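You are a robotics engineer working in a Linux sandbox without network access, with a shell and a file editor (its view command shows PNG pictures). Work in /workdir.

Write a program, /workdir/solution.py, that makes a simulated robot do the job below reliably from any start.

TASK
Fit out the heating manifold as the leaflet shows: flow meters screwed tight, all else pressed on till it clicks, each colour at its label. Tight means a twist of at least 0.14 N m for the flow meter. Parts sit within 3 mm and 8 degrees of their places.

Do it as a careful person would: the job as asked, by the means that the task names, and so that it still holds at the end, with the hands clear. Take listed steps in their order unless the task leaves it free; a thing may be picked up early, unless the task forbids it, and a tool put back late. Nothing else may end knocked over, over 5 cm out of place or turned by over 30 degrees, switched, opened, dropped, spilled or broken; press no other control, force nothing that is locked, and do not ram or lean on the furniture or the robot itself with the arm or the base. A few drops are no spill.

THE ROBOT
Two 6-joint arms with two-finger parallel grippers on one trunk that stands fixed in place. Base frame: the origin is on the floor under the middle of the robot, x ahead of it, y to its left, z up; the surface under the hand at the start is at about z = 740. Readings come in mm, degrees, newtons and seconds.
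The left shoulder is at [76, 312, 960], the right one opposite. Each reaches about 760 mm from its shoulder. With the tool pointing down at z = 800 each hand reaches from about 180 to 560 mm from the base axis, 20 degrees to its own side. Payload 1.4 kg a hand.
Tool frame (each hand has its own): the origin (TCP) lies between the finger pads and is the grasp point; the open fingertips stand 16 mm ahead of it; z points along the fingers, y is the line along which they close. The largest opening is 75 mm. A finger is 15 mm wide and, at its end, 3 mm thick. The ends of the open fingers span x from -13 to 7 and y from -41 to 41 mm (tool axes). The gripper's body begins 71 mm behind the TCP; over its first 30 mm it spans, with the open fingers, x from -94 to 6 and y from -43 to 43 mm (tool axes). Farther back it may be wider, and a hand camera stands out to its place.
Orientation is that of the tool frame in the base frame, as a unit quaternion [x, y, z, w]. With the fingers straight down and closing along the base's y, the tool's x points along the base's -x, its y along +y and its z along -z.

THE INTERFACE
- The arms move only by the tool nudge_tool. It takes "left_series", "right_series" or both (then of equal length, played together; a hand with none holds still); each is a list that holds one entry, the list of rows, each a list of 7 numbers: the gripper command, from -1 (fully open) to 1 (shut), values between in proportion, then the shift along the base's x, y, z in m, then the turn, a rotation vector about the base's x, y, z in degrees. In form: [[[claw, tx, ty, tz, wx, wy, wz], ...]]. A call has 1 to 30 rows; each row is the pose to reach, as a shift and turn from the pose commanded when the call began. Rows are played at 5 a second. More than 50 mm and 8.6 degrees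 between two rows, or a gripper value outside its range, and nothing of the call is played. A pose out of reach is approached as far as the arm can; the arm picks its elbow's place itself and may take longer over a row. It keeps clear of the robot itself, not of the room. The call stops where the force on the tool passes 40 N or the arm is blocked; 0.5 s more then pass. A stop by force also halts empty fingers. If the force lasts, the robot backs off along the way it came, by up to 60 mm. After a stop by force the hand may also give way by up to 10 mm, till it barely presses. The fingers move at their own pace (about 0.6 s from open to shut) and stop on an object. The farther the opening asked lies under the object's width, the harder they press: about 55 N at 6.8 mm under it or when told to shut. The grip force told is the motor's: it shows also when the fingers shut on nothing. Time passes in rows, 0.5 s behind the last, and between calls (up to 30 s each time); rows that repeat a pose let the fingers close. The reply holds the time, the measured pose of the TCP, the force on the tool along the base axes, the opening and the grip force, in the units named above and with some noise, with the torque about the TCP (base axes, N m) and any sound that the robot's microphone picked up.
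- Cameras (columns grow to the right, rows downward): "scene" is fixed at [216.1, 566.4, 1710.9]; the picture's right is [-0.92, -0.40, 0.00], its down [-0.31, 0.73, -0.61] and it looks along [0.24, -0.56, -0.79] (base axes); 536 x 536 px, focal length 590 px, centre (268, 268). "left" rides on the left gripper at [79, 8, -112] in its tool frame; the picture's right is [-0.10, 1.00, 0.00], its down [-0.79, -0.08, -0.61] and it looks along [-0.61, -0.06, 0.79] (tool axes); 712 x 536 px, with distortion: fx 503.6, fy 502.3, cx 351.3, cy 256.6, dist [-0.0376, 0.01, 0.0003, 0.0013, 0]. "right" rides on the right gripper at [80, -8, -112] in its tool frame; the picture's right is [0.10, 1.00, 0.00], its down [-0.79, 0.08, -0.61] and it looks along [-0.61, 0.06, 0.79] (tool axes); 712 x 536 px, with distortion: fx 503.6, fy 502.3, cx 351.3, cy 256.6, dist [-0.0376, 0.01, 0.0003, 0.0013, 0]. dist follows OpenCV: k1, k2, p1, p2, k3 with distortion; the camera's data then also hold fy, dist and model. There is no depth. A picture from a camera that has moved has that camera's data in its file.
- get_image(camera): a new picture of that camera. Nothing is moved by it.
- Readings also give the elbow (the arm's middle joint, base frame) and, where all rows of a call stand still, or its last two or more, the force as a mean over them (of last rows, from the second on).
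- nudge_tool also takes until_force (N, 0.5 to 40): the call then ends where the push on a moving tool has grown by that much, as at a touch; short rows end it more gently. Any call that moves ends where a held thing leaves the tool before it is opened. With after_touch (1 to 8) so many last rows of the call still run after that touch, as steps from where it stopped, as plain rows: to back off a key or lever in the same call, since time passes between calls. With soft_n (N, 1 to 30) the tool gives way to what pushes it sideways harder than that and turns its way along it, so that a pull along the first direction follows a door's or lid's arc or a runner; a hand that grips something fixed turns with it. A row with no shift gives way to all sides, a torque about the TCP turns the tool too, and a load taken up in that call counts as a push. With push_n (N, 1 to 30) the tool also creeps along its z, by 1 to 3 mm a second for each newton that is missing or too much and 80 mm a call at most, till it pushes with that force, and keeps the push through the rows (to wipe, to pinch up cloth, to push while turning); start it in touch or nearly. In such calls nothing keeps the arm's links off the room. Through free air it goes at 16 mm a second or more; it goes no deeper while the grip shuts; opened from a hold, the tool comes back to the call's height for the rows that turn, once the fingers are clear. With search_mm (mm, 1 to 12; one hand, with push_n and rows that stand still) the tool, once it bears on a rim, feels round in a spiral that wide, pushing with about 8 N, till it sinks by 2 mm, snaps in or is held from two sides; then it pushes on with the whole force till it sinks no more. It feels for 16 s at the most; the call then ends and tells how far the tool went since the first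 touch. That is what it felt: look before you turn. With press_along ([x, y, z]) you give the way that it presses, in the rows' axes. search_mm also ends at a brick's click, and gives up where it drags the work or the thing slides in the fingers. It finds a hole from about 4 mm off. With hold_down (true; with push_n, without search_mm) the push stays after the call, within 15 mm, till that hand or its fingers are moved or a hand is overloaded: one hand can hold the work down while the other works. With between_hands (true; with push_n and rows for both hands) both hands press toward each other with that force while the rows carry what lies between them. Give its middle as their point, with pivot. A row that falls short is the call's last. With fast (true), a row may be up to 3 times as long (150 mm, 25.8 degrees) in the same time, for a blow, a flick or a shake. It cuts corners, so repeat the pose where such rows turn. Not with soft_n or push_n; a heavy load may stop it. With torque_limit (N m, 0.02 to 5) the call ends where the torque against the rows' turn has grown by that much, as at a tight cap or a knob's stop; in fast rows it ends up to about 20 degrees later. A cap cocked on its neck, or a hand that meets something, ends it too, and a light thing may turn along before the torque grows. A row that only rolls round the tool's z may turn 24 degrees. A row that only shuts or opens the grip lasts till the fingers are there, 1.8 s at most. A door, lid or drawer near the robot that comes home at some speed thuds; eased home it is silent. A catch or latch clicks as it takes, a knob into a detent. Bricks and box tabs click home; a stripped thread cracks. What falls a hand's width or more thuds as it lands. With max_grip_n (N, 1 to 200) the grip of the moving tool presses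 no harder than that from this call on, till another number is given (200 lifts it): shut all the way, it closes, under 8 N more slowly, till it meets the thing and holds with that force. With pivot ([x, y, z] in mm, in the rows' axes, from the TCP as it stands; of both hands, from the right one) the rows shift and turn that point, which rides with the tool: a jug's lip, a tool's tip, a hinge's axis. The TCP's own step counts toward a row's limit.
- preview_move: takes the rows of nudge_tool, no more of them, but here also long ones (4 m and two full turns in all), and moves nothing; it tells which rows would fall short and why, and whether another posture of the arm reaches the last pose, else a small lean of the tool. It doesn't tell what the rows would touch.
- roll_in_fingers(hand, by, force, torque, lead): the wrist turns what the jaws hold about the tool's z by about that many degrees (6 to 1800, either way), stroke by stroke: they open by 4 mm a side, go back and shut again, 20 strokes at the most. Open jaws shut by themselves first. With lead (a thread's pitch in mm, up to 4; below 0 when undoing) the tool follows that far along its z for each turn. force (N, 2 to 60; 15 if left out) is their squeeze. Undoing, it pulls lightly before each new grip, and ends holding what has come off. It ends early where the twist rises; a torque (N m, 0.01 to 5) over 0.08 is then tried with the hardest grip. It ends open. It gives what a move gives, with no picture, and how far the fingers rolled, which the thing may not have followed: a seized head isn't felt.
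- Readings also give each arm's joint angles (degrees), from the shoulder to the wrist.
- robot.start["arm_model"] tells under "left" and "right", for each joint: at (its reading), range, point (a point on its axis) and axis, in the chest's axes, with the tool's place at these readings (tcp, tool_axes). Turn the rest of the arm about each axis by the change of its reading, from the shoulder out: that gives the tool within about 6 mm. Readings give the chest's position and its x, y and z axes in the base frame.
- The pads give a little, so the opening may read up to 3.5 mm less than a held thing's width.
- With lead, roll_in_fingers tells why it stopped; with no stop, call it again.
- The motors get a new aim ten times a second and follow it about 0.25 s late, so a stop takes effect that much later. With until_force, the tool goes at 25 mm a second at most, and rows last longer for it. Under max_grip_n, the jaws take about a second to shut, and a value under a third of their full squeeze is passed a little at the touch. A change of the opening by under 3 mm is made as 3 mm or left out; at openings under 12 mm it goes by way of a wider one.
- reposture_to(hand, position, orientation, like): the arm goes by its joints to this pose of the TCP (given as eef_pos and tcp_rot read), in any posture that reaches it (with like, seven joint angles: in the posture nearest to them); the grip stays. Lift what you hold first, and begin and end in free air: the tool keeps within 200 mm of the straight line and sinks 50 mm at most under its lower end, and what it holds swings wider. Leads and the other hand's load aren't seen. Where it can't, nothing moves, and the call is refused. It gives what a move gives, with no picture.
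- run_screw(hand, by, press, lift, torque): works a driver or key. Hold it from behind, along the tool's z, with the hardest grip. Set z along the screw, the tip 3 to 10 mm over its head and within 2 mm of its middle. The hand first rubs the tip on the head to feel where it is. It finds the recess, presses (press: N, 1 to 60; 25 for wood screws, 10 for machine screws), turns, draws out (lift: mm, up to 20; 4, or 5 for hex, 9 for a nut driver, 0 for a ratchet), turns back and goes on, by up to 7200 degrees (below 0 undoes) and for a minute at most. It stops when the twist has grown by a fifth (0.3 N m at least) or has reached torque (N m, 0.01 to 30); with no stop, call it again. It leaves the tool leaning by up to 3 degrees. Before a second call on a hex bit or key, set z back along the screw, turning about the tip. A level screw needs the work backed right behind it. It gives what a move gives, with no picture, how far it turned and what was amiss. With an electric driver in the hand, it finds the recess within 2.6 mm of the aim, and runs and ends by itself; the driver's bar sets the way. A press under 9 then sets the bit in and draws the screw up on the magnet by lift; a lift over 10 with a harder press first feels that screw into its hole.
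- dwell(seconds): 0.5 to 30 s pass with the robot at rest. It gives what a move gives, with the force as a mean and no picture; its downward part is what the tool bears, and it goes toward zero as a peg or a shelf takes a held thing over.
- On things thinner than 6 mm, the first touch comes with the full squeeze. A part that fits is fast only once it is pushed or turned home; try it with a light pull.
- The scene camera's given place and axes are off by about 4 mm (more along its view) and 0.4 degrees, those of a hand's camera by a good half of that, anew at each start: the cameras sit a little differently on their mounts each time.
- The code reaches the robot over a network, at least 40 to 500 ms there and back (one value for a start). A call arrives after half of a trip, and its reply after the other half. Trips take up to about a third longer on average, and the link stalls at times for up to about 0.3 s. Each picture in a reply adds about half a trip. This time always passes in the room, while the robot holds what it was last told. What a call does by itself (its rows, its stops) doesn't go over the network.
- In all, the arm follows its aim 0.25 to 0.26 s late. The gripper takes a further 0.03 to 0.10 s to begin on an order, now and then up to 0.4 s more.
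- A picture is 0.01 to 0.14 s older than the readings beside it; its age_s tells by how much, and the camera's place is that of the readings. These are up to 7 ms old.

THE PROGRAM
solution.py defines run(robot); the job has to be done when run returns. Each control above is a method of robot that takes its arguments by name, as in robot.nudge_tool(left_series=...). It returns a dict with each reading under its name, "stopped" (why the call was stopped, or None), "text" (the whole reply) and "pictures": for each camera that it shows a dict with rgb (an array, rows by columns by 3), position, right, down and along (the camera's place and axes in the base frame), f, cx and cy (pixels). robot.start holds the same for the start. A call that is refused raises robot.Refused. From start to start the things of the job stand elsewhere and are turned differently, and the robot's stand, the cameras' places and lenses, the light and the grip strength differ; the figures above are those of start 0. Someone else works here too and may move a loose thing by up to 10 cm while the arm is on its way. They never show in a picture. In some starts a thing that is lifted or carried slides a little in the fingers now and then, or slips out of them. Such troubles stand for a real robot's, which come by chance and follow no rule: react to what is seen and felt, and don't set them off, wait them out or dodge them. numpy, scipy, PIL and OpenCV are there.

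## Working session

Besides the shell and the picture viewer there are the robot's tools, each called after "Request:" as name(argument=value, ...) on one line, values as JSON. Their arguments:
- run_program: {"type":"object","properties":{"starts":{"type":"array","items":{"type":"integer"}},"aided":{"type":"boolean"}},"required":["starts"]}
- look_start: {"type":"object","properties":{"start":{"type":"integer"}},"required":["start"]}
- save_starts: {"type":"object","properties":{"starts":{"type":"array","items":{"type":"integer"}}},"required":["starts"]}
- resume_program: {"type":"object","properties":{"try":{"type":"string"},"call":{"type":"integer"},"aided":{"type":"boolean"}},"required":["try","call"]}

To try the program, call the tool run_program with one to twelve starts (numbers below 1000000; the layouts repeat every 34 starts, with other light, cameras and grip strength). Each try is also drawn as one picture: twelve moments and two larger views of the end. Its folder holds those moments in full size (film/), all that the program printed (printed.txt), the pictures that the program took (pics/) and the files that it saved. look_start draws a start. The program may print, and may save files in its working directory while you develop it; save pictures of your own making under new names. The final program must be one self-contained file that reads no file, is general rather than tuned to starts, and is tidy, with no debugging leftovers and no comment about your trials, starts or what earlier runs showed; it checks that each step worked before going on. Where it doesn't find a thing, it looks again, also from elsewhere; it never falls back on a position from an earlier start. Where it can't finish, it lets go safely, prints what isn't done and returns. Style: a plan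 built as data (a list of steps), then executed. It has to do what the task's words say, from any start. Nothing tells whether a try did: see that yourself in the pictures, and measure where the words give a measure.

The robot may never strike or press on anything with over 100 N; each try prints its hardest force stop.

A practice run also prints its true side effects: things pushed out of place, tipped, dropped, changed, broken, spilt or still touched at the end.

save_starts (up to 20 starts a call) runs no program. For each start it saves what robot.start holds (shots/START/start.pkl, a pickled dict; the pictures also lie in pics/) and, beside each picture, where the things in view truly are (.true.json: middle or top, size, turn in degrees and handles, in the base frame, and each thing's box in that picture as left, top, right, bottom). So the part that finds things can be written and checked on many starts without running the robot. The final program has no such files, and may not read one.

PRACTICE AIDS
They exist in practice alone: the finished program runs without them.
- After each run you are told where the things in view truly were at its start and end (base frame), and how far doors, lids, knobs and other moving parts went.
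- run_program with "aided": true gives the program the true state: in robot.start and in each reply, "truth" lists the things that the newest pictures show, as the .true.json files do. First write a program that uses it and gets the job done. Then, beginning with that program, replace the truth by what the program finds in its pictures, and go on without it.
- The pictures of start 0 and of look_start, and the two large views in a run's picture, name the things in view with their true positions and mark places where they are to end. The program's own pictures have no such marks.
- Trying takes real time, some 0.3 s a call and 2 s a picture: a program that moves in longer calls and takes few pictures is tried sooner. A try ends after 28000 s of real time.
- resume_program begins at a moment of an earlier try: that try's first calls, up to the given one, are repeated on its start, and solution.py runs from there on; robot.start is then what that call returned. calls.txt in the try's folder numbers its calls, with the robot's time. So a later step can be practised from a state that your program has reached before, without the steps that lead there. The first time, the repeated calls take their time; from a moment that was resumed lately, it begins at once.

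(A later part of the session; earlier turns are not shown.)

```bash
cd /workdir; cat src/d_things.py src/e_calibration.py
```

```text
# ------------------------------------------------------------ the gripper

# a finger's sections: z in the tool frame, x from, x to, thickness
FINGER = [(17, -5, 6.5, 2.5), (0, -20, 7, 6.5), (-20, -39, 7, 14),
          (-40, -62, 7, 26), (-50, -88, 7, 31), (-64, -88, 7, 31)]
WIDEST = 75.0


def finger_solids(gap):
    return np.array([
        solid([(x, side * (gap / 2 + y), z) for z, x0, x1, thick in pair
               for x in (x0, x1) for y in (0, thick)])
        for side in (1, -1) for pair in zip(FINGER, FINGER[1:])])


@lru_cache
def hand_cloud(side, gap):
    """Points on the fingers, the gripper's body, the wrist and the camera."""
    sections = np.array(FINGER[::-1], float)
    points = []
    for z in np.r_[17:-42:-4.5, -50, -64]:
        x0, x1, thick = (np.interp(z, sections[:, 0], sections[:, i])
                         for i in (1, 2, 3))
        points += [(x, way * (gap / 2 + y), z) for way in (1, -1)
                   for x in np.linspace(x0, x1, 3 + int((x1 - x0) / 9))
                   for y in (0, thick)]
    body = grid(np.linspace(-94, 6, 8), np.linspace(-43, 43, 9), (-71, -92))
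    wrist = np.vstack([ring(32, z, 12) for z in range(-105, -210, -25)] + [
        ring(radius, z, 20)[5:16] for radius in (64, 96) for z in (-137, -190)])
    mount = np.array([87.5, 9 if side == "left" else -9, -123])
    camera = mount + grid(*[(-13, 0, 13)] * 3) @ spin(1, 38)
    stalk = line((-10, 0, -119), mount + 4 * UP, 10)[:, :3]
    return np.vstack([points, body, wrist + (-44, 0, 0), camera, stalk])


# ------------------------------------------------------------ the manifold

# The world's origin lies under the manifold, midway between its four circuits.
FLOW_X, RETURN_X = -50.0, 50.0
FLOW_TOP, RETURN_TOP = 815.5, 851.0         # the rims of the sockets
CIRCUITS = (82.5, 27.5, -27.5, -82.5)
STEM_Y, GAUGE_Y, VENT_Y = 202.5, 142.5, -137.5
BARS = {"red": (FLOW_X, FLOW_TOP), "blue": (RETURN_X, RETURN_TOP)}
ROOM_COLOURS = ("green", "yellow", "purple", "orange")


def label_corners(x, top, y, width, height):
    return np.array([(x - 18.6, y + a * width / 2, top - 31 + b * height / 2)
                     for a, b in ((1, 1), (-1, 1), (-1, -1), (1, -1))])


def label_spots(corners):
    """Points on a label, clear of its lettering."""
    middle = corners.mean(0)
    return middle + 0.8 * (loop(corners, 9)[:, :3] - middle)


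ROOM_LABELS = [label_corners(RETURN_X, RETURN_TOP, y, 44.2, 22.2)
               for y in CIRCUITS]


def manifold_shape(rooms):
    """rooms holds the colours that each circuit's label may have."""
    edges = [loop(corners, 4) for corners in ROOM_LABELS]
    marks = list(zip(rooms, map(label_spots, ROOM_LABELS)))
    solids = []
    for colour, (x, top) in BARS.items():
        corners = label_corners(x, top, GAUGE_Y, 46.2, 16.4)
        edges.append(loop(corners, 4))
        marks.append(((colour,), label_spots(corners)))
        marks.append((("brass",), line((x, -150, top - 13), (x, 160, top - 13), 25)[:, :3]))
        sockets = [(GAUGE_Y, 10, 5.6), (VENT_Y, 13, 8.8)]
        sockets += [(y, 13.3, 9.4) if x == FLOW_X else (y, 14.5, 0) for y in CIRCUITS]
        for y, outer, inner in sockets:
            rim = top if inner else top - 1.5
            edges += [circle(r, rim, x, y, 4) for r in (outer, inner) if r]
            solids.append(placed(frustum(outer, top - 14, outer, rim - 0.3), pose((x, y, 0))))
        edges.append(circle(10.5, top - 10.5, x, STEM_Y, 4))
        solids += [
            block((x - 18, x + 18), (-172, 175), (top - 49, top - 14)),
            block((x - 15, x + 15), (175, 250), (top - 47, top - 15)),
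            block((x - 3, x + 3), (STEM_Y - 5, STEM_Y + 5), (top - 15, top + 1.5))]
    return Shape(np.vstack(edges), [], np.array(solids), marks, piece=(100, 55, 1000))




# --------------------------------------------------------------- the parts

RACK_TOP = TABLE + 18.5
RACK_SIDE = 230.0           # the rack is looked for beyond this y


@dataclass(frozen=True)
class Grip:
    """Where the pads take a part."""
    width: float
    height: float           # of the pads' grasp point over the part's foot
    pad: float              # that point's z in the tool frame
    lowest: float           # the fingertips stay this high over the foot
    turns: tuple = ()       # the tool's yaws on the part, where not any will do
    worth: float = 0.0      # below 0 for a grip that is second best
    skews: tuple = ()       # from how far off such a yaw the pads turn it straight
    force: float = 200.0    # the most that they may squeeze
    dip: float = 0.0        # how much lower they feel for the table before they shut


@dataclass(eq=False)
class Kind:
    """One kind of part.  Its frame has the origin at its foot and z up."""
    name: str
    shape: Shape
    grips: tuple
    radius: float
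    height: float
    support: float          # the least support that a true sighting has
    rim: float              # how high over its seat it can first catch
    bite: float             # how high over its seat it rests once it is in
    sink: float = 1.0       # how far it has to get past its rim to count as in
    spigot: float = 0.0     # how much of it is sunk when it stands in the rack
    showing: float = 0.5    # how much of its first mark has to show
    colours: tuple = ()     # what it comes in, as shown by its first mark
    symmetry: float = 0.0   # the least turn that looks alike; 0 if it is round
    tilts: tuple = ()       # how it can come to lie when it falls
    props: tuple = ()       # how it can come to lean on the rack's edge
    spares: tuple = ()      # further grips, for righting it

    @cached_property
    def cloud(self):
        return self.shape.outline(np.array([0, 1e4, 0]))[::4, :3]

    def resting(self, tilt):
        """Its pose when it rests on a plane with its middle over the origin."""
        axes = spin(1, tilt)
        lowest = (self.shape.outline(np.array([0, 1e4, 0]))[:, :3] @ axes[2]).min()
        return pose((-axes[0, 2] * self.height / 2, 0, -lowest * (tilt > 0)), axes)


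def turned_shape(cones, circles, marks, flanks):
    return Shape(np.vstack([circle(*c) for c in circles]), cones,
                 np.array([frustum(*c) for c in cones]), marks, flanks)


def handle_shape():
    hub = [(-7.32, -9.25), (7.32, -9.25), (7.32, 9.25), (-7.32, 9.25)]
    wing = [(9.25, 2.2), (27.3, 6.15), (27.3, 21.3), (20.1, 23.2), (9.25, 16.4)]
    faces = [[(x, y, z) for x, y in hub] for z in (0, 17.3)]
    edges = [loop(face) for face in faces] + [line(a, b) for a, b in zip(*faces)]
    solids = [solid(faces[0] + faces[1])]
    for side in (1, -1):
        faces = [[(x, side * y, z) for y, z in wing] for x in (-2.92, 2.92)]
        edges += [line(a, b) for face in faces for a, b in zip(face, face[1:])]
        edges += [line(faces[0][n], faces[1][n]) for n in (1, 2, 3)]
        solids.append(solid(faces[0] + faces[1]))
    spots = np.r_[grid((-5, 5), (-7, 7), (2, 15)), grid(0, (-25, -17, 17, 25), (9, 18))]
    marks = [(tuple(BARS), spots)]
    return Shape(np.vstack(edges), [], np.array(solids), marks, marks)


SPIGOT_MARK = (("brass",), arcs((5.2, 3), (5.2, 7)))
METER = Kind(
    "flow meter",
    turned_shape(
        [(7.05, 0, 7.05, 11.5), (12.77, 11.5, 12.77, 27.3), (7.95, 27.3, 7.95, 58.3)],
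        [(7.05, 0), (12.67, 11.7), (7.95, 27.5)],
        [(("black",), arcs((11.5, 16), (11.5, 23), (10.5, 27))),
         (("pink",), ring(3, 52, 6))],
        [(("black",), arcs((11, 16), (11, 23))), SPIGOT_MARK,
         (("metal", "pink"), arcs((6, 38), (6, 50)))]),
    (Grip(25, 21, 9, 15),), 12.7, 60, 0.42, rim=11, bite=5, sink=2.3, spigot=11.5,
    tilts=(99,), props=(132,), spares=(Grip(15.8, 40, 12, 30, worth=-2, force=30),))
COLLAR = Kind(
    "lock collar",
    turned_shape(
        [(17, 0.3, 17, 21.2)], [(14, 0.3), (17, 0.3), (17, 21.2), (8.5, 21.2)],
        [(("red",), np.r_[ring(13.5, 21, 10), arcs((15.5, 5))])],
        [(("red",), arcs((15.5, 4), (15.5, 17)))]),
    (Grip(33, 13, 8, 3), Grip(33, 17, 12, 3, worth=-4)), 17, 21, 0.55, rim=33, bite=2, sink=4,
    tilts=(90, 180), spares=(Grip(33, 6, 12, 0, worth=-2),))
HEAD = Kind(
    "valve head",
    turned_shape(
        [(19.1, 0, 19.1, 13), (20.9, 15.3, 20.9, 47.6), (20.9, 47.6, 17.9, 51.7)],
        [(15, 0), (19.1, 0), (20.9, 15.3), (20.9, 19.4), (20.9, 25.3), (17.9, 51.7), (8, 51.7)],
        [(ROOM_COLOURS, arcs((19.5, 33), (19.5, 42), (13, 52))),
         (("white",), ring(4, 52, 6))],
        [(ROOM_COLOURS, arcs((19.5, 30), (19.5, 43))), (("metal",), arcs((18, 4), (18, 10))),
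         (("metal",), arcs((20.5, 22.3)))]),
    (Grip(41.5, 38, 5, 20), Grip(41.5, 42, 9, 20)), 21, 52, 0.4, rim=13, bite=6,
    colours=ROOM_COLOURS, tilts=(90, 180), spares=(Grip(41.5, 26, 10, 10, worth=-2),))
GAUGE = Kind(
    "thermometer",
    turned_shape(
        [(4.5, 0, 4.5, 11.8), (20, 11.8, 20, 23.8)],
        [(4.5, 0), (20, 11.8), (20, 23.8), (17.1, 25)],
        [(tuple(BARS), np.r_[arcs((19.5, 19)), ring(18.6, 23.8, 10)]),
         (("white",), ring(10, 25, 10))],
        [(tuple(BARS), arcs((19.5, 15), (19.5, 20))), (("white",), ring(10, 25, 10)),
         (tuple(BARS), ring(15, 11.8, 10))]),
    (Grip(39.5, 20, 10, 13),), 20, 25, 0.55, rim=11.5, bite=6, spigot=11.8,
    showing=0.3, colours=tuple(BARS), symmetry=360, tilts=(37, 90, 180),
    spares=(Grip(39.5, 15, 13, 0, worth=-2),))
HANDLE = Kind(
    "wing handle", handle_shape(),
    (Grip(14.5, 11, 10, 2.5, (90, -90), skews=(-22, -11, 11, 22)), Grip(55, 17, 9, 4, (0, 180), -8)),
    28, 24, 0.45, rim=12.3, bite=3, sink=3.3, showing=0.8, colours=tuple(BARS), symmetry=180,
    tilts=(90, 180), spares=(Grip(55, 19, 15, 4, (0, 180), -2, dip=6),
                             Grip(55, 9, 15, 0, (0, 180), -2, dip=6)))
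VENT = Kind(
    "air vent",
    turned_shape(
        [(7, 0, 7, 11.7), (15.9, 11.7, 15.9, 45.2), (15.9, 45.2, 12.9, 49.2),
         (4.8, 49.2, 4.8, 56.4)],
        [(7, 0), (15.9, 11.7), (12.9, 49.2), (4.8, 49.2), (4.8, 56.4)],
        [(("grey",), np.r_[ring(10.5, 49, 10), arcs((14.5, 38))]),
         (("black",), ring(2, 54, 5))],
        [(("metal", "tan"), arcs((14, 19), (14, 29), (14, 39))), SPIGOT_MARK,
         (("black",), arcs((3, 54)))]),
    (Grip(31.5, 33, 4, 14), Grip(31.5, 39, 9, 14)), 16, 57, 0.42, rim=11.5, bite=6,
    spigot=11.7, tilts=(90,))
# Any part, however it lies, as the wide open fingers can pinch it.
LUMP = Kind("lump", turned_shape([(30, 0, 30, 40)], [(30, 0)], [], []),
            (Grip(61, 10, 10, 2.5, force=25),), 30, 40, 1, rim=0, bite=0)


# ------------------------------------------------------------- calibration

class Calibration:
    """Where an arm truly is, learnt from its pictures of the manifold.

    The unknowns are each joint's offset, its give under load and its play,
    the arm's place in the world, and the camera's seat on the hand."""

    EXPECTED = np.r_[np.zeros(6), 0.04, 0.04, 0.025, 0.3, 0.3, 0.33,
                     0.16, 0, 0, 0, 0.1, 0.02, np.zeros(12)]
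    SPREAD = np.r_[0.6, 0.6, 0.6, 3, 3, 3, 0.01, 0.012, 0.012, 0.06, 0.06, 0.06,
                   0.05, 0.01, 0.01, 0.03, 0.05, 0.03,
                   60, 60, 10, 1.5, 1.5, 4, 1.5, 1.5, 1.5, 0.25, 0.25, 0.25]
    USUAL_LOAD = np.array([0, 8, 5, 0, 0, 0])
    PLAY_LOAD = np.array([0.22, 1, 1, 0.12, 0.1, 0.1])
    SCATTER = np.array([0.45, 0.45, 0.45, 0.09, 0.09, 0.09])

    def __init__(self, chain):
        self.chain = chain
        self.values = self.EXPECTED.copy()
        self.covariance = np.diag(self.SPREAD**2)
        self.root = pose(chain.root + (-530, 80, 0))
        self.sights = []

    @property
    def base(self):
        return moved(self.root, self.values[18:24]) @ pose(-self.chain.root)

    def terms(self, q, lag):
        load = self.chain.weight_torques(q) + Chain.STIFFNESS * lag
        return np.hstack([np.eye(6), np.diag(load - self.USUAL_LOAD),
                          np.diag(np.tanh(load / self.PLAY_LOAD))])

    def errors(self, q, lag):
        """True joint angles less read ones, when they trail the aim by lag."""
        return self.terms(q, lag) @ self.values[:18]

    def camera(self, q, terms, mount):
        """The camera's pose, and the step it takes with each unknown."""
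        links, base = q + terms @ self.values[:18], self.base
        seat = moved(mount, self.values[24:])
        tool = base @ self.chain.tool(links)
        camera = tool @ seat
        lever = camera[:3, 3] - self.root[:3, 3] - self.values[18:21]
        by_base = np.eye(6)
        by_base[:3, 3:] = np.radians(np.cross(np.eye(3), lever)).T
        by_joint = np.kron(np.eye(2), base[:3, :3]) @ self.chain.jacobian(links, seat[:3, 3])
        return camera, np.hstack([by_joint @ terms, by_base,
                                  np.kron(np.eye(2), tool[:3, :3])])

    def doubt(self, q, terms, mount):
        """How far the camera may be off, as columns of steps."""
        slopes = self.camera(q, terms, mount)[1]
        return np.linalg.cholesky(slopes @ self.covariance @ slopes.T
                                  + np.diag(self.SCATTER**2))

    def learn(self, q, terms, mount, camera, information):
        """Takes in a picture that was found to be taken from that pose."""
        weight = np.linalg.solve(
            np.eye(6) + information * self.SCATTER**2, information)
        self.sights.append((q, terms, mount, camera, weight))
        for _ in range(4):
            normal = np.diag(self.SPREAD**-2)
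            pull = normal @ (self.EXPECTED - self.values)
            for *reading, camera, weight in self.sights:
                expected, slopes = self.camera(*reading)
                miss = step_between(expected, camera)
                if len(self.sights) > 4:
                    weight = weight / (1 + miss @ weight @ miss / 30)
                normal = normal + slopes.T @ weight @ slopes
                pull = pull + slopes.T @ weight @ miss
            self.covariance = np.linalg.inv(normal)
            self.values = self.values + self.covariance @ pull
```

```bash
cd /workdir; cat src/f_scene.py src/g_arm.py
```

```text
# --------------------------------------------------------------- the scene

def peaks(scores, places, least, apart, most):
    """The indices of the best places, no two of them close together."""
    found, scores = [], scores.copy()
    while len(found) < most and scores.max(initial=0) >= least:
        found.append(scores.argmax())
        scores[np.linalg.norm(places - places[found[-1]], axis=1) < apart] = 0
    return found


def in_rack(where):
    return stands(where) and where[2, 3] > TABLE + 3.5


@dataclass(eq=False)
class Part:
    kind: Kind
    colour: str
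    pose: np.ndarray
    state: str = "loose"    # then "held", "seated" and "fast"
    clearness: float = 0.0  # how good the sighting was that placed it
    turned: float = 0.0     # how far it has been screwed in

    def __str__(self):
        return f"{self.colour} {self.kind.name}".strip()

    @property
    def solids(self):
        return placed(self.kind.shape.solids, self.pose)

    @property
    def middle(self):
        return apply(self.pose, self.kind.height / 2 * UP)

    @property
    def tilt(self):
        """Which of its ways to rest it has."""
        return min((0, *self.kind.tilts), key=lambda tilt: abs(tilt - tilt_of(self.pose)))

    def gap(self, other):
        """The distance between two parts as seen from above."""
        return np.linalg.norm((self.middle - other.middle)[:2])


class Scene:
    """What is known of the manifold and of the parts."""

    KINDS = (METER, COLLAR, HEAD, GAUGE, HANDLE, VENT)
    PLACES = grid(np.arange(-340, 340, 3.5), np.arange(-580, 600, 3.5), 0)

    def __init__(self):
        self.parts = []
        self.votes = [dict.fromkeys(ROOM_COLOURS, 0.0) for _ in CIRCUITS]
        self.rooms = None
        self.rack = np.zeros((0, FACES, 4))
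        self.manifold = manifold_shape([ROOM_COLOURS] * len(CIRCUITS))

    def solids(self, *but):
        return np.vstack([self.manifold.solids] + [
            p.solids for p in self.parts if p not in but and p.state != "held"])

    def obstacles(self, *but):
        """The things, the rack, and the strip where the leaflet leans back."""
        beside = [p.pose[1, 3] for p in self.parts if p.pose[0, 3] + p.kind.radius > 180]
        ends = (max([-270] + [y + 55 for y in beside if y < 0]),
                min([350] + [y - 55 for y in beside if y > 150]))
        leaflet = solid([(x, y, z) for y in ends for x, z in (
            (195, TABLE), (345, TABLE + 260), (420, TABLE))])
        return np.vstack([self.solids(*but), self.rack, [leaflet]])

    def outline_rack(self):
        """Takes the rack to reach a little beyond the parts that stand in it."""
        holes = [p.pose[:2, 3] for p in self.parts if in_rack(p.pose)]
        if holes:
            middle, size, yaw = cv2.minAreaRect(np.float32(holes))
            x, y = np.array(size) / 2 + 27
            self.rack = placed([block((-x, x), (-y, y), (TABLE, RACK_TOP - 3))],
                               upright((*middle, 0), yaw))

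    def loose(self, kind, colour=""):
        return [p for p in self.parts
                if (p.kind, p.colour, p.state) == (kind, colour, "loose")]

    def find_manifold(self, view, doubt):
        """The manifold as the view shows it, or None."""
        lever = FLOW_TOP * UP - view.eye
        sway = doubt[:3] + np.radians(np.cross(doubt[3:].T, lever)).T
        reach = min(2.5 * np.linalg.norm(sway, 2), 140)
        guesses = [np.eye(4)]
        if reach > 14:
            span = np.arange(-reach, reach, 5)
            places = grid(span, span, (-20, 0, 20))
            for yaw in (-6, 0, 6):
                scores = view.colour_scores(self.manifold, spin(2, yaw), places)
                guesses += [upright(places[i], yaw) for i in
                            peaks(scores.sum(0), places, 1.5, 30, 3)]
        others = self.solids()[len(self.manifold.solids):]
        best, most = None, 0
        for guess in guesses:
            fit = Fit(guess, 1.0)
            for sweep in (20, 13) if reach > 6 else (8,):
                if fit.support > 0.3:
                    fit = view.fit(self.manifold, fit.pose, 1.5 * doubt, others,
                                   sweep, view.eye)
            worth = fit.support**4 * fit.count
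            if fit.support > 0.5 and fit.count > 30 and worth > most and (
                    reach <= 14 or self.labels_agree(view, fit, others)):
                best, most = fit, worth
        return best

    def labels_agree(self, view, fit, others):
        """Whether the labels in view rule out that the fit is a circuit off."""
        shown = view.shown_colours(self.manifold, fit.pose, others)
        labels = {index: share for index, (share, name) in shown.items()
                  if name != "brass"}
        telling = [i for i in labels if len(self.manifold.marks[i][0]) == 1]
        return (fit.support > 0.6 and len(labels) > 1 and len(telling) > 0
                and min(labels.values()) > 0.35)

    def read_labels(self, view, where):
        """Counts the room labels' colours; settles them once all are clear."""
        for votes, corners in zip(self.votes, ROOM_LABELS):
            spots = apply(where, label_spots(corners))
            spots = spots[view.sees(spots, placed(self.solids(), where))]
            if len(spots) > 6 and unit(view.eye - spots[0])[0] < -0.3:
                for name in votes:
                    votes[name] += view.share([name], spots)
        table = np.array([list(votes.values()) for votes in self.votes])
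        rows, columns = linear_sum_assignment(-table)
        if np.sort(table[rows, columns])[1] > 0.5:
            self.rooms = [ROOM_COLOURS[c] for c in columns]
            self.manifold = manifold_shape([(name,) for name in self.rooms])

    @staticmethod
    def best_fit(view, kind, guess, others):
        """Fits the kind's outline near the guess.  The part may be turned, the other
        way up, or propped on something, if that suits the picture clearly better."""
        def attempt(where, propped=False):
            turns = 0, 12 * propped, 10 * (lies(where) or kind is HANDLE)
            free = freedom((4, 4, 6 if propped else 1.5), turns, spin(2, heading(where)))
            return view.fit(kind.shape, where, free, others, 10, apply(where, middle))

        middle = kind.height / 2 * UP
        fit = attempt(guess)
        rivals = [attempt(fit.pose, True)] if lies(guess) and fit.support > 0.3 else []
        if kind in (COLLAR, HANDLE) and fit.support > 0.3:
            rivals.append(attempt(fit.pose @ pose(2 * middle, spin(1, 180))))
        return max([fit, *rivals], key=lambda f: f.support + 0.04 * ((f is fit) + stands(f.pose)))

    def examine(self, view, kind, guess, others, known=False):
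        """The part of that kind near the guess, if the view shows one.
        Of a known part only the main colour has to show, and less clearly.  Three
        colours that show in the right places make up for a faint outline."""
        level = RACK_TOP if in_rack(guess) else TABLE
        others = np.vstack([others, [[(0, 0, 1, 0.5 - level)] * FACES]])
        fit = self.best_fit(view, kind, guess, others)
        shown = view.shown_colours(kind.shape, fit.pose, others)
        whole = (view.trace(kind.shape, fit.pose)[0][:, 2] >= level - 0.5).sum()
        shares = [shown[i][0] for i in shown if i]
        showing, support, count = (0.6, 0.85, 0.4) if known else (1, 1, 0.55)
        if len(shares) > 1 and min(shares) > 0.8:
            support = 0.8
        marked = len(shown) >= len(kind.shape.marks) and min(shares, default=1) >= 0.5
        if (0 not in shown or shown[0][0] < showing * kind.showing or not (known or marked)
                or fit.support < support * kind.support or fit.count < count * whole):
            return None
        where = self.read_dial(view, fit.pose) if kind is GAUGE and stands(guess) else fit.pose
        far = np.linalg.norm(where[:3, 3] - view.eye)
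        return Part(kind, shown[0][1] if kind.colours else "", where,
                    clearness=fit.support * fit.count / whole * 300 / far)

    def recognise(self, view, part):
        """A known part as the view shows it, or None.  One that has dropped
        onto the rack may stand beside its hole, not in it."""
        for high in sorted({0, part.kind.spigot * in_rack(part.pose)}):
            seen = self.examine(view, part.kind, raised(part.pose, high), self.solids(part), True)
            if seen and seen.colour == part.colour:
                return seen
        return None

    @staticmethod
    def read_dial(view, where):
        """A thermometer's pose, turned so that its scale reads from the -x side."""
        def brightness(angles, radii):
            spots = [spin(2, a) @ (r, 0, 25) for a in angles for r in radii]
            return view.sample(view.tones[2], view.project(apply(where, spots))).mean()

        def contrast(turn):
            ticks, needle = turn + np.linspace(-120, 120, 9), np.array([turn + 60])
            return (brightness(ticks + 15, (14, 15)) - brightness(ticks, (14, 15))
                    + brightness(needle + (-25, 25), (6, 8, 10)) - brightness(needle, (6, 8, 10)))

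        return where @ upright((0, 0, 0), max(range(0, 360, 2), key=contrast))

    def candidates(self, view, kind, tilt, places, others):
        """The poses, resting on the places, at which the kind's colours show best."""
        rest = kind.resting(tilt)
        names, points = (kind.shape.flanks if tilt else kind.shape.marks)[0]
        patch = np.vstack([ring(share * kind.radius, apply(rest, points[0, 2] * UP)[2], 7)
                           for share in (0.4, 0.9)])
        places = places[view.share(names, places[:, None] + patch) > 0.1]
        if not len(places):
            return []
        rests = [upright((0, 0, 0), yaw) @ rest for yaw in
                 (range(0, 360, 15) if lies(rest) else range(0, 180, 12) if kind is HANDLE else [0])]
        scores = np.hstack([view.colour_scores(kind.shape, m[:3, :3], places + m[:3, 3])
                            for m in rests])
        scores[0] += max(0.5 - kind.showing, 0)
        scores = scores.min(0) if tilt == 0 else np.minimum(
            scores[0], np.sort(scores, 0)[-2:].mean(0)) + 0.1 * scores.mean(0)
        ends = np.vstack([np.c_[places + m[:3, 3], places + apply(m, kind.height * UP)]
                          for m in rests])
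        likely = scores > 0.55
        scores[likely] *= view.sees(ends[likely, 3:], others)
        best = (peaks(scores, ends, 0.7, 9, 150) if lies(rest) else
                peaks(scores, ends[:, :3], 0.55, 0.8 * kind.radius, 14))
        return [shifted(rests[i // len(places)], places[i % len(places)]) for i in best]

    @staticmethod
    def footings(kind, places, fallen):
        """The tilts that parts of the kind are sought with, each with its places.
        Fallen ones are not sought under the manifold or the leaflet."""
        x, y, _ = places.T
        left = y > RACK_SIDE
        table, rack = places + TABLE * UP, places + RACK_TOP * UP
        footings = [(0, np.where(left[:, None] & (kind.spigot > 0), rack - kind.spigot * UP, table))]
        if fallen:
            bare = ~((x > -68) & (y > -150) & (y < 250) | (x > 170) & (y > -270) & (y < 350))
            footings += [(tilt, level) for tilt in kind.tilts
                         for level in (table[bare], rack[bare & left])]
            footings += [(tilt, table[bare & left]) for tilt in kind.props]
        return footings

    def sightings(self, view, sought):
        """The parts that the view shows standing on the table or in the rack,
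        and the fallen ones of the kind that is sought, which may lie behind those."""
        def cover(kind, guess):
            part = Part(kind, "", guess)
            return self.solids(*[p for p in loose if stands(guess) or p.tilt or p.gap(part) < 24])

        loose = [p for p in self.parts if p.state == "loose"]
        others = self.solids(*loose)
        near = self.PLACES + (TABLE + 25) * UP
        near = self.PLACES[(np.linalg.norm(near - view.eye, axis=1) < 560)
                           & view.frames(near)]
        found = [self.examine(view, kind, guess, cover(kind, guess)) for kind in self.KINDS
                 for tilt, places in self.footings(kind, near, kind is sought) if len(places)
                 for guess in self.candidates(view, kind, tilt, places, others)]
        kept = []
        for part in sorted(filter(None, found), key=lambda p: -p.clearness):
            if all(part.gap(other) > 24 for other in kept):
                kept.append(part)
        return kept

    def take_stock(self, view, sought):
        """Brings the list of loose parts up to date with the view."""
        unseen = [p for p in self.parts if p.state == "loose"]
        for new in self.sightings(view, sought):
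            near = [p for p in self.parts if p.state == "loose"
                    and p.gap(new) < 24]
            same = [p for p in near if str(p) == str(new)]
            if same and (new.clearness > 0.8 * same[0].clearness
                         or same[0].gap(new) > 6 and same[0].tilt == new.tilt):
                same[0].pose, same[0].clearness = new.pose, new.clearness
            elif all(p.clearness < new.clearness for p in near) and not same:
                self.parts = [p for p in self.parts if p not in near] + [new]
            unseen = [p for p in unseen if p not in same]
        gone = [p for p in unseen if self.is_gone(view, p)]
        self.parts = [p for p in self.parts if p not in gone]

    def fitted_state(self, view, manifold, part):
        """Whether a fitted part is "fast", only "seated" or "gone", if the view tells."""
        kind, home = part.kind, manifold @ part.pose
        fit = view.fit(kind.shape, home, freedom((0.5, 0.5, 3), (4, 4, 5 * (kind is HANDLE))),
                       placed(self.solids(part), manifold), 13)
        if fit.count < 0.6 * len(view.trace(kind.shape, fit.pose)[0]):
            return None
        if fit.support < 0.85 * kind.support:
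            return "gone" if fit.support < 0.5 * kind.support else None
        off = step_between(home, fit.pose)
        return "fast" if off[2] < 1.8 and np.linalg.norm(off[3:5]) < 3.8 else "seated"

    def is_gone(self, view, part):
        """Whether the part's place is in plain view, and its colour is not."""
        names, (points,) = part.kind.shape.spots(
            part.pose[:3, :3], part.pose[None, :3, 3], view.eye)[0]
        return (view.sees(points, self.solids(part)).all()
                and view.share([part.colour] if part.colour else names, points) < 0.25)


# ------------------------------------------------------------------ an arm

class Arm:
    """Drives one soft arm by its true joint angles, the "links"."""

    # The aim has to lead each joint by this many degrees to make it move,
    # and by more for each N m of weight that the joint bears.
    FRICTION = np.array([0.27, 0.35, 0.4, 0.65, 0.58, 0.52])
    LOAD_FRICTION = np.array([0, 0.1, 0.1, 0.3, 0.1, 0])
    SAG = np.array([0, 0, -0.25, 0, 0, 0])     # what is left to make up for at rest
    TRIMMERS = [1, 3, 4]    # the shoulder and two of the wrist do the fine work
    PARKED = np.array([-36.0, 5, 94, 78, 90, -20])

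    def __init__(self, robot, side):
        self.robot, self.side = robot, side
        self.chain = Chain(side)
        self.calibration = Calibration(self.chain)
        self.friction, self.sag = np.ones(6), self.SAG
        self.opening = WIDEST
        self.held = self.in_hand = None     # a part, and its pose in the tool
        self.grip = None
        self.sounds = ""
        self.read(robot.start)
        self.aim = self.q

    def read(self, reply):
        """Takes over a reply's readings; the TCP's sharpens the joints'."""
        q = np.delete(np.array(reply[f"{self.side}_joint angles"], float), 2)
        slopes = self.chain.jacobian(q)[:3]
        miss = reply[f"{self.side}_eef_pos"] - self.chain.tool(q)[:3, 3]
        self.q = q + slopes.T @ np.linalg.solve(slopes @ slopes.T + 8 * np.eye(3), miss)
        self.gap = float(reply[f"{self.side}_finger_gap"])
        self.reply = reply

    @property
    def links(self):
        return self.q + self.calibration.errors(self.q, self.q - self.aim)

    @property
    def tool(self):
        return self.tool_at(self.links)

    def tool_at(self, links):
        return self.calibration.base @ self.chain.tool(links)

    def links_for(self, tool):
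        return self.chain.joints(inverse(self.calibration.base) @ tool)

    def reaches(self, tool):
        links = self.links_for(tool)
        return links is not None and self.chain.body_room(links) > 0

    def swung(self, tool, by):
        """The pose that the shoulder alone lifts the tool to, that much higher."""
        links = self.links_for(tool)
        if links is None:
            return raised(tool, by)
        links[1] += by / self.slopes(links)[2, 1]
        return self.tool_at(links)

    def bearing(self, point):
        """The yaw of the line from the shoulder to a point."""
        x, y, _ = point - apply(self.calibration.base, self.chain.root)
        return np.degrees(np.arctan2(y, x))

    def slopes(self, links, point=(0, 0, 0)):
        turn = np.kron(np.eye(2), self.calibration.base[:3, :3])
        return turn @ self.chain.jacobian(links, point)

    def lag_under(self, links, load, point):
        """How far the joints yield to a force and a torque on the tool."""
        load = np.r_[load, np.zeros(6 - len(load))]
        torques = self.slopes(links, point).T @ (load * np.repeat([0.18 / np.pi, 1], 3))
        return torques / Chain.STIFFNESS

    def aim_for(self, links, way=0, load=(), point=(0, 0, 0)):
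        """The aim that brings the joints there, as they move that way and
        the point of the tool bears that load."""
        lag = self.lag_under(links, load, point) if len(load) else np.zeros(6)
        q = links - self.calibration.values[:6]
        q = links - self.calibration.errors(q, lag)
        return q - lag + self.sag + self.drag(q) * way

    def drag(self, q):
        bearing = self.LOAD_FRICTION * abs(self.chain.weight_torques(q))
        return self.friction * (self.FRICTION + bearing)

    def learn_sag(self, more):
        self.sag = np.clip(self.sag + more, self.SAG - 0.7, self.SAG + 0.7)

    def play(self, aims, **options):
        """Plays joint aims as rows; tells why the robot stopped, if it did."""
        rows, last = [], self.aim
        for aim in np.clip(aims, Chain.LOW + 1, Chain.HIGH - 1):
            step = step_between(self.chain.tool(last), self.chain.tool(aim))
            count = int(max(np.linalg.norm(step[:3]) / 36, np.linalg.norm(step[3:]) / 7,
                            abs(aim - last).max() / 7)) + 1
            rows += list(np.linspace(last, aim, count + 1)[1:])
            last = aim
        self.sounds = ""
        claw = 1 - 2 * self.opening / WIDEST
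        for first in range(0, len(rows), 30):
            start, batch = self.chain.tool(self.aim), rows[first:first + 30]
            steps = [step_between(start, self.chain.tool(aim)) for aim in batch]
            series = [[[claw, *(s[:3] / 1000), *s[3:]] for s in steps]]
            self.read(self.robot.nudge_tool(**{f"{self.side}_series": series}, **options))
            self.sounds += self.reply["text"].lower()
            self.aim, stopped = batch[-1], self.reply["stopped"]
            if stopped or "out of reach" in self.sounds:
                self.anchor()
                return stopped or "out of reach"
        return None

    def anchor(self):
        """Makes the pose that the arm has the commanded one, which the rows count
        from.  A stop or the edge of the arm's reach shifts that pose unseen."""
        self.aim, tool = self.q, self.chain.tool(self.q)
        with suppress(self.robot.Refused):
            self.read(self.robot.reposture_to(
                hand=self.side, position=tool[:3, 3].tolist(),
                orientation=Rotation.from_matrix(tool[:3, :3]).as_quat().tolist(),
                like=list(self.reply[f"{self.side}_joint angles"])))

    def aims_along(self, path, loads=None, point=(0, 0, 0)):
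        ways = np.clip(np.diff([self.links, *path], axis=0) / 0.08, -1, 1)
        loads = [()] * len(path) if loads is None else loads
        return [self.aim_for(*row, point) for row in zip(path, ways, loads)]

    def follow(self, path, rest=2):
        """Moves through free air, and learns the joints' friction from it."""
        trail = np.array([self.links, *path])
        aims = self.aims_along(path)
        stopped = self.play(aims + aims[-1:] * rest)
        if stopped:
            raise Trouble(f"the {self.side} arm was stopped: {stopped}")
        way = np.sign(trail[-1] - trail[-2])
        sliding = (abs(trail[-1] - trail[-2]) > 0.1) & (way * (trail[-1] - trail[-4:][0]) > 0.8)
        miss = np.clip(trail[-1] - self.links, -1, 1) * sliding
        self.learn_sag(0.2 * miss)
        self.friction = np.clip(self.friction + 0.15 * miss * way, 0.7, 1.3)

    def slide(self, tool, pitch=12.0):
        """Moves along a straight line, as far as the arm reaches."""
        start = self.tool
        step = step_between(start, tool)
        count = int(max(np.linalg.norm(step[:3]), 3 * np.linalg.norm(step[3:])) / pitch) + 1
        path = (self.links_for(moved(start, step * (n + 1) / count)) for n in range(count))
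        path = list(itertools.takewhile(lambda links: links is not None, path))
        if path:
            self.follow(path)

    def trim(self, point, target):
        """The move of the trimming joints that brings the tool's point to the
        target, and how far each of them carries it."""
        slopes = self.slopes(self.links, point)[:3]
        move = np.zeros(6)
        move[self.TRIMMERS] = np.linalg.solve(slopes[:, self.TRIMMERS],
                                              target - apply(self.tool, point))
        return move, abs(move) * np.linalg.norm(slopes, axis=0)

    def settle(self, point, target, within):
        """Trims the wrist till the shoulder alone would bring the point to the
        target.  A wobble that dies away frees the joints of their friction."""
        for _ in range(5):
            move, far = self.trim(point, target)
            off = far > (0, np.inf, 0, within, within, 0)
            if not off.any():
                return
            goal, drag = self.links + move * off, self.drag(self.q)
            aim = np.where(off, self.aim_for(goal), self.aim)
            swings = np.linspace(drag + 1.2, 0.4 * drag, 16) * off
            if self.play([aim + (-1)**n * swing for n, swing in enumerate(swings)] + [aim]):
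                raise Trouble(f"the {self.side} arm was stopped")
            self.learn_sag(0.5 * (goal - self.links) * off)

    def lower(self, point, target):
        """Lowers the point towards the target by the shoulder alone."""
        shoulder = np.arange(6) == 1
        move = self.trim(point, target)[0] * shoulder
        path = self.links + move * np.array([0, 0.2, 0.4, 0.6, 0.8, 1, 1])[:, None]
        self.play([np.where(shoulder, self.aim_for(links, np.sign(move)), self.aim)
                   for links in path])

    def close_in(self, point, target, within):
        """Brings the point to a target that lies just under it."""
        self.settle(point, target, within)
        for _ in range(2):
            if abs(apply(self.tool, point)[2] - target[2]) > within:
                self.lower(point, target)

    def push(self, tool, point, force):
        """Presses the point down with that force, and eases off again."""
        links = self.links_for(tool)
        shares = (0.25, 0.4, 0.55, 0.7, 0.85, 1, 1, 1, 0.7, 0.4, 0.1, 0)
        return self.play([self.aim_for(links, 0, share * force * UP, point)
                          for share in shares])

    def twist(self, path, point):
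        """Turns along the path, bearing down a little; tells the twist felt."""
        aims = self.aims_along(path, [2 * UP] * len(path), point)
        if self.play(aims + aims[-1:]):
            raise Trouble(f"the {self.side} arm was stopped")
        return self.reply[f"{self.side}_ft_torque"][2]

    def relax(self):
        self.play([self.aim_for(self.links)] * 2)

    def set_fingers(self, opening, **options):
        self.opening = min(opening, WIDEST)
        self.play([self.aim] * 2, **options)

    def grips(self, width):
        return -4.5 < self.gap - width < 2.5

    @property
    def part_pose(self):
        return self.tool @ self.in_hand

    def tool_for(self, where):
        """The tool's pose that has the held part there."""
        return where @ inverse(self.in_hand)

    def cloud(self):
        points = hand_cloud(self.side, round(max(self.opening, self.gap)))
        if self.held:
            points = np.vstack([points, apply(self.in_hand, self.held.kind.cloud)])
        return points

    def look(self):
        picture = self.robot.get_image(camera=self.side)["pictures"][self.side]
        told = pose(picture["position"],
                    np.c_[picture["right"], picture["down"], picture["along"]])
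        self.sight = (self.q, self.calibration.terms(self.q, self.q - self.aim),
                      inverse(self.chain.tool(self.q)) @ told)
        return View(picture, self.calibration.camera(*self.sight)[0],
                    placed(finger_solids(self.gap), self.tool))
```

```bash
cd /workdir; cat src/h_planning.py; cat dev/full.py; cat dev/sum.py; cat dev/sub.py
```

```text
# ---------------------------------------------------------------- planning

AIRWAY = TABLE + 78     # above any loose part, also one that has been moved


def room(arm, tools, obstacles):
    """The least room that the hand has at any of these tool poses."""
    cloud = arm.cloud()
    return min(clearance(obstacles, apply(tool, cloud)) for tool in tools)


def ladder(arm, tool, obstacles):
    """Tool poses that lead up from this one; they leave the straight line where
    something is in the way or the arm would get stretched."""
    def worth(rung):
        links = arm.links_for(rung)
        return -np.inf if links is None else (
            min(room(arm, [rung], obstacles), 8) + 0.3 * min(arm.chain.slack(links), 20))

    inward = -spin(2, arm.bearing(tool[:3, 3]))[:, 0]
    rungs = [tool]
    while len(rungs) < 16:
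        options = [shifted(rungs[-1], 16 * unit(UP + pull * inward)) for pull in (0, 0.5, 1, 2)]
        rung = max(options + [arm.swung(rungs[-1], 16)], key=worth)
        if arm.links_for(rung) is None:
            break
        rungs.append(rung)
    return rungs


def route(arm, goal, obstacles):
    """A joint path to a tool pose: up, across with room to spare, and down."""
    if arm.links_for(goal) is None:
        raise Trouble(f"the {arm.side} arm cannot reach that far")
    cloud = arm.cloud()

    def is_open(links, margin):
        points = apply(arm.tool_at(links), cloud)
        return (points[:, 2].min() > AIRWAY and arm.chain.body_room(links) > 0
                and clearance(obstacles, points, margin) >= margin)

    rise = [arm.links] + [arm.links_for(t) for t in ladder(arm, arm.tool, obstacles)[1:]]
    fall = [arm.links_for(t) for t in ladder(arm, goal, obstacles)]
    for margin in (40, 28, 18, 8, 2):
        ends = ([n for n, links in enumerate(side) if is_open(links, margin)]
                for side in (rise, fall))
        for up, down in sorted(itertools.product(*ends), key=sum):
            far = arm.tool_at(rise[up])[:3, 3] - arm.tool_at(fall[down])[:3, 3]
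            count = max(np.linalg.norm(far) / 28, abs(rise[up] - fall[down]).max() / 5)
            across = list(np.linspace(rise[up], fall[down], int(count) + 2)[1:])
            if all(is_open(links, margin) for links in across):
                return rise[1:up + 1] + across + fall[:down][::-1]
    raise Trouble(f"the {arm.side} arm finds no free way")


def viewpoint(arm, target, swing, lean, far, obstacles):
    """A tool pose from which the camera has the target ahead of the fingers."""
    sight = np.array([79.0, 0, -113]) + far * spin(1, -21)[:, 2]
    for turn, more, back in itertools.product((swing, swing / 2, 0, 40, -40, 80, -80),
                                              (0, 8, -8, 16, 24, -16, -24), (0, 40, 90)):
        axes = hand_axes(arm.bearing(target) + turn, lean + more)
        tool = pose(target - axes @ (sight + back * spin(1, -21)[:, 2]), axes)
        links = arm.links_for(tool)
        if (links is not None and arm.chain.slack(links) > 8
                and apply(tool, arm.cloud())[:, 2].min() > AIRWAY + 10
                and room(arm, [tool], obstacles) > 25):
            return tool
    return None


PICK_PLAY, PLACE_PLAY = 14.0, 7.0       # how much wider than a part the fingers open
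FLATTEST = 66.0                         # the most that the hand leans


@dataclass(frozen=True)
class Hold:
    """One arm's way of holding a part: the same at the pick and at the place.
    The lean counts from the part's axis, and a tool's turn is its yaw about it."""
    arm: Arm
    kind: Kind
    grip: Grip
    lean: float

    @property
    def point(self):
        """The grasp point in the tool frame."""
        return self.grip.pad * UP

    def tool(self, where, turn):
        grip, axes = self.grip, hand_axes(turn, self.lean)
        droop = -min(axes[2] @ (x, 0, 17 - grip.pad) for x in (-5, 6.5))
        return where @ pose(max(grip.height, grip.lowest + droop) * UP
                            - grip.pad * axes[:, 2], axes)

    def room(self, where, tools, obstacles, play):
        """The least room at these tool poses, with the fingers that much wider
        than the part there; 0 if one is out of reach or too near the table."""
        table = min(TABLE, apply(where, self.kind.cloud)[:, 2].min())
        cloud = hand_cloud(self.arm.side, round(self.grip.width + play))
        margins = 0.6 + 0.035 * np.linalg.norm(cloud - self.point, axis=1)
        if (not all(map(self.arm.reaches, tools))
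                or (apply(tools[0], cloud)[:, 2] < table + margins).any()):
            return 0
        free = np.inf
        for tool in tools:
            free = min(free, clearance(obstacles, apply(tool, cloud)))
            if free < 1:
                break
        return free


def ways_out(tool):
    """A grasp, and poses on the hand's ways up from it and back along its fingers."""
    return [tool, raised(tool, 20), raised(tool, 45), backed(tool, 25), backed(tool, 60)]


class Stance:
    """A hand on a part, to pick it or, from that high, to place it.  Its worth
    is 0 at best, and less for a lean, a swung wrist, a stretched arm or little
    room.  Its promise is that worth before the room has been looked at."""

    def __init__(self, hold, where, turn, obstacles, hover=None):
        self.hold, self.where, self.turn, self.obstacles = hold, where, turn, obstacles
        self.tool, self.picking = hold.tool(where, turn), hover is None
        self.promise, arm, lean = -np.inf, hold.arm, 180 - tilt_of(self.tool)
        if lean > FLATTEST or abs(self.tool[2, 1]) > 0.1:
            return
        links = arm.links_for(raised(self.tool, hover or 0))
        if (links is None or arm.chain.slack(links) < 3
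                or (hover and arm.links_for(raised(self.tool, hover + 25)) is None)):
            return
        swing = abs(wrap(heading(self.tool) - arm.bearing(where[:3, 3])))
        skew = min((abs(turn - straight) for straight in hold.grip.turns), default=0)
        self.promise = (hold.grip.worth / 2 - 0.125 * lean - 0.04 * swing - 0.6 * skew
                        + 0.4 * min(arm.chain.slack(links) - 14, 0)
                        + 0.3 * min(links[2] - 58, 0) - 0.5 * max(lean - 38, 0) * bool(hover))

    @cached_property
    def plain_room(self):
        return self.hold.room(self.where, ways_out(self.tool), self.obstacles,
                              PICK_PLAY if self.picking else PLACE_PLAY)

    @cached_property
    def steep_room(self):
        """The room for a hand that comes and goes by the shoulder alone."""
        if not self.picking or self.plain_room > 5 or in_rack(self.where):
            return 0
        tools = [self.hold.arm.swung(self.tool, by) for by in (0, 20, 45, 80)]
        return self.hold.room(self.where, tools, self.obstacles, PICK_PLAY)

    @property
    def steep(self):
        return self.steep_room > self.plain_room

    def room_beside(self, part):
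        """The room that the hand has from another part."""
        return self.hold.room(self.where, [self.tool, self.before(60), self.lifted(45)],
                              part.solids, PICK_PLAY)

    def before(self, by):
        """The tool's pose on its way in."""
        return self.hold.arm.swung(self.tool, 0.65 * by) if self.steep else backed(self.tool, by)

    def lifted(self, by):
        return self.hold.arm.swung(self.tool, by) if self.steep else raised(self.tool, by)

    @property
    def worth(self):
        free = max(self.plain_room, self.steep_room)
        return self.promise + 2 * min(free - 6, 0) if free >= 1 else -np.inf


@dataclass
class Carry:
    """A part's way from where it is to another place, in one hand."""
    part: Part
    pick: Stance
    place: Stance
    worth: float


def free_spots(obstacles):
    """Places on the table, in front of the manifold, to put a part."""
    spots = [(x, y, TABLE) for y in (70, 20, 120, -30, 170, -90, -160, -240)
             for x in (-185, -150, -225)]
    return [spot for spot in spots
            if clearance(obstacles, ring(22, 25, 8) + spot) > 25]


class Planner:
    """Finds ways to carry one part among the obstacles."""

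    def __init__(self, arms, part, obstacles, shunned=()):
        """shunned holds tool poses that have led to trouble."""
        self.part, self.obstacles, self.shunned = part, obstacles, shunned
        grips, leans = part.kind.grips, range(10, 63, 4)
        if not stands(part.pose):
            grips, leans = grips + part.kind.spares, range(-178, 180, 2)
        self.holds = [Hold(*hold) for hold in itertools.product(arms, [part.kind], grips, leans)]
        self.next_tilt = 90 if part.tilt == 180 else 0
        self.known = {}

    def turns(self, hold, where, picking):
        if not lies(where) and abs(abs(hold.lean) - tilt_of(where)) > FLATTEST + 15:
            return []
        if hold.grip.turns or lies(where):
            skews = (0, *hold.grip.skews * picking)
            return [turn + skew for turn in hold.grip.turns or (0, 180) for skew in skews]
        turns = np.arange(0, 360, 7.5)
        ahead = hold.arm.bearing(where[:3, 3]) - heading(where)
        swings = wrap(turns * np.sign(where[2, 2]) - ahead)
        return turns[abs(swings) < (68 if stands(self.part.pose) else 125)]

    def stances(self, hold, where, hover=None):
        key = hold, where.tobytes(), hover
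            stances = (Stance(hold, where, turn, self.obstacles, hover)
                       for turn in self.turns(hold, where, hover is None))
            self.known[key] = [s for s in stances if s.promise > -np.inf]
            for stance, tool in itertools.product(self.known[key], self.shunned):
                stance.promise -= 6 * (np.linalg.norm(step_between(stance.tool, tool)) < 18)

    def carry(self, start, end, least):
        """The best way for one hand from start to end, if it is worth more than least."""
        kind, best = self.part.kind, None
        hover = kind.rim + 8 if end[2, 3] > FLOW_TOP - 20 else 0
        pairs = [(pick, place) for hold in self.holds if self.stances(hold, start)
                 for pick in self.stances(hold, start)
                 for place in self.stances(hold, end, hover)
                 if pick.turn == place.turn or not (kind is GAUGE and stands(start))]
        for pick, place in sorted(pairs, key=lambda pair: -pair[0].promise - pair[1].promise):
            if pick.promise + place.promise <= least:
                break
            if pick.worth + place.promise > least and pick.worth + place.worth > least:
                least = pick.worth + place.worth
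                best = Carry(self.part, pick, place, least)
        return best

    def rests(self, spot, tilt):
        """The part's poses on a spot with that tilt, at all yaws that matter.
        A lying part is turned with its top to the robot, for a hand to right it."""
        kind, now = self.part.kind, self.part.pose
        if 0 < tilt < 180:
            yaws = range(135, 226, 15) if lies(now) else range(0, 360, 15)
        elif kind is HANDLE or kind.symmetry and stands(now):
            yaws = np.arange(0, kind.symmetry, kind.symmetry / 12)
        else:
            yaws = [0]
        return [upright(spot, yaw) @ kind.resting(tilt) for yaw in yaws]

    def to_table(self, tilt, seat, least):
        """The best way to a spot, to rest there with that tilt.  If that is only to
        get at it better, the worse of this carry and the next one counts."""
        best = None
        for tried, spot in enumerate(free_spots(self.obstacles)):
            if tried >= 3 and least > -20 or tried >= 9 and best:
                break
            ends = [seat] * (seat is not None)
            if tilt == self.part.tilt > 0:
                ends = self.rests(spot, self.next_tilt)
            for where in self.rests(spot, tilt):
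                carry = self.carry(self.part.pose, where, least)
                if carry and ends:
                    sequels = filter(None, (self.carry(where, end, least) for end in ends))
                    carry.worth = min(carry.worth, max((c.worth for c in sequels), default=least))
                if carry and carry.worth > least:
                    best, least = carry, carry.worth
        return best

    def searches(self, seat):
        """The searches for the part's next carry towards the seat, the one that
        gets it farthest first.  A part that has fallen is righted on the table."""
        if self.part.tilt == 0:
            return [partial(self.carry, self.part.pose, seat), partial(self.to_table, 0, seat)]
        return [partial(self.to_table, tilt, None) for tilt in (self.next_tilt, self.part.tilt)]


def next_carry(planners, seat, least=-np.inf):
    """The best next carry towards getting one of the parts to the seat, or None."""
    best = None
    for searches in zip(*(planner.searches(seat) for planner in planners)):
        for search in searches:
            best = search(least) or best
            least = max(least, best.worth) if best else least
        if best and best.worth > -24:
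            break
        least += 4
    return best


def turning_range(hold, where, obstacles):
    """The longest run of turns, going clockwise, with the hand on a part."""
    def fits(turn):
        tool = hold.tool(where, turn)
        return (hold.room(where, ways_out(tool), obstacles, PICK_PLAY) > 4
                and hold.arm.chain.slack(hold.arm.links_for(tool)) > 6)

    turns = hold.arm.bearing(where[:3, 3]) + np.arange(78, -79, -6)
    runs = [list(run) for fitting, run in itertools.groupby(turns, fits) if fitting]
    return max(runs, key=len, default=[])


def best_turning(arms, where, obstacles):
    """The best hold for screwing a flow meter in there, and its run of turns."""
    holds = [Hold(arm, METER, METER.grips[0], lean)
             for lean in (14, 18, 22, 26, 32) for arm in arms]
    return max(((hold, turning_range(hold, where, obstacles)) for hold in holds),
               key=lambda option: len(option[1]) - 0.3 * option[0].lean)

LOOKS[0]=False
_co=Fitter.carry_out
def co(s,st,wanted): _co(s,st,wanted);say('DONE',st)
Fitter.carry_out=co
_sv=Lookout.survey
def sv(s): _sv(s);say('SURVEY',len(s.scene.parts),[(str(p),round(p.clearness,2)) for p in s.scene.parts if p.clearness<.45])
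Lookout.survey=sv
def print(*a,**k):
    if 'file' in k: _print(*a,**k)
    else:
        _print('PRINT',*a,file=DEVLOG,flush=True)
        if not a[0].startswith('Trying'): _print(*[str(x)[:150] for x in a])
run=guarded(run)
import sys,re,glob
for d in sorted(sum((glob.glob(f'/workdir/runs/{a}*') for a in sys.argv[1:]),[])):
    out=[];peck=push=carry=0;tr=[];last=None;n=0
    for l in open(d+'/dev.txt'):
        m=re.match(r'\[(\d+)\] (.*)',l)
        if not m: continue
        c,t=int(m[1]),m[2]
        if t.startswith('landed'): peck+=1
        elif t.startswith('pushed'): push+=1
        elif t.startswith('CARRY'): carry+=1
        elif t.startswith('SURVEY') and t.split()[1]!='18': tr.append(f'  [{c}] {t[:40]}')
        elif t.startswith('REVIEW'): tr.append(f'  [{c}] {t[:250]}')
        elif t.startswith('TROUBLE'):
            t=re.sub(r'TROUBLE \w+ \w+ the (.*?) at (circuit \d|the \w+ bar)',r'\1:',t)[:110]
            if t!=last: tr.append(f'  [{c}] {t}')
            last=t
        elif '>>' in t and re.search('force|crack|thud|blocked',t) and 'left the tool' not in t: tr.append(f'  [{c}] {t.strip()[:130]}')
        elif t.startswith('DONE'):
            k=re.search('meter|collar|head|handle|vent',t.replace('thermometer','meterG'))[0][:2];k='ga' if 'thermo' in t else k
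            out.append(k+(f'(c{carry})' if carry>1 else '')+(f'(k{peck}@{c})' if peck>1 else '')+(f'(p{push})' if push>1 else ''));peck=push=carry=0
    print(d.split('/')[-1],' '.join(out));print('\n'.join(tr)) if tr else 0
def sub(path,*pairs):
    path='/workdir/'+path;s=open(path).read()
    for a,b in pairs:
        assert a in s,(path,a)
        s=s.replace(a,b)
    open(path,'w').write(s)
def between(path,a,b,new):
    path='/workdir/'+path;s=open(path).read();i=s.index(a);j=s.index(b,i) if b else len(s)
    open(path,'w').write(s[:i]+new+s[j:])
```

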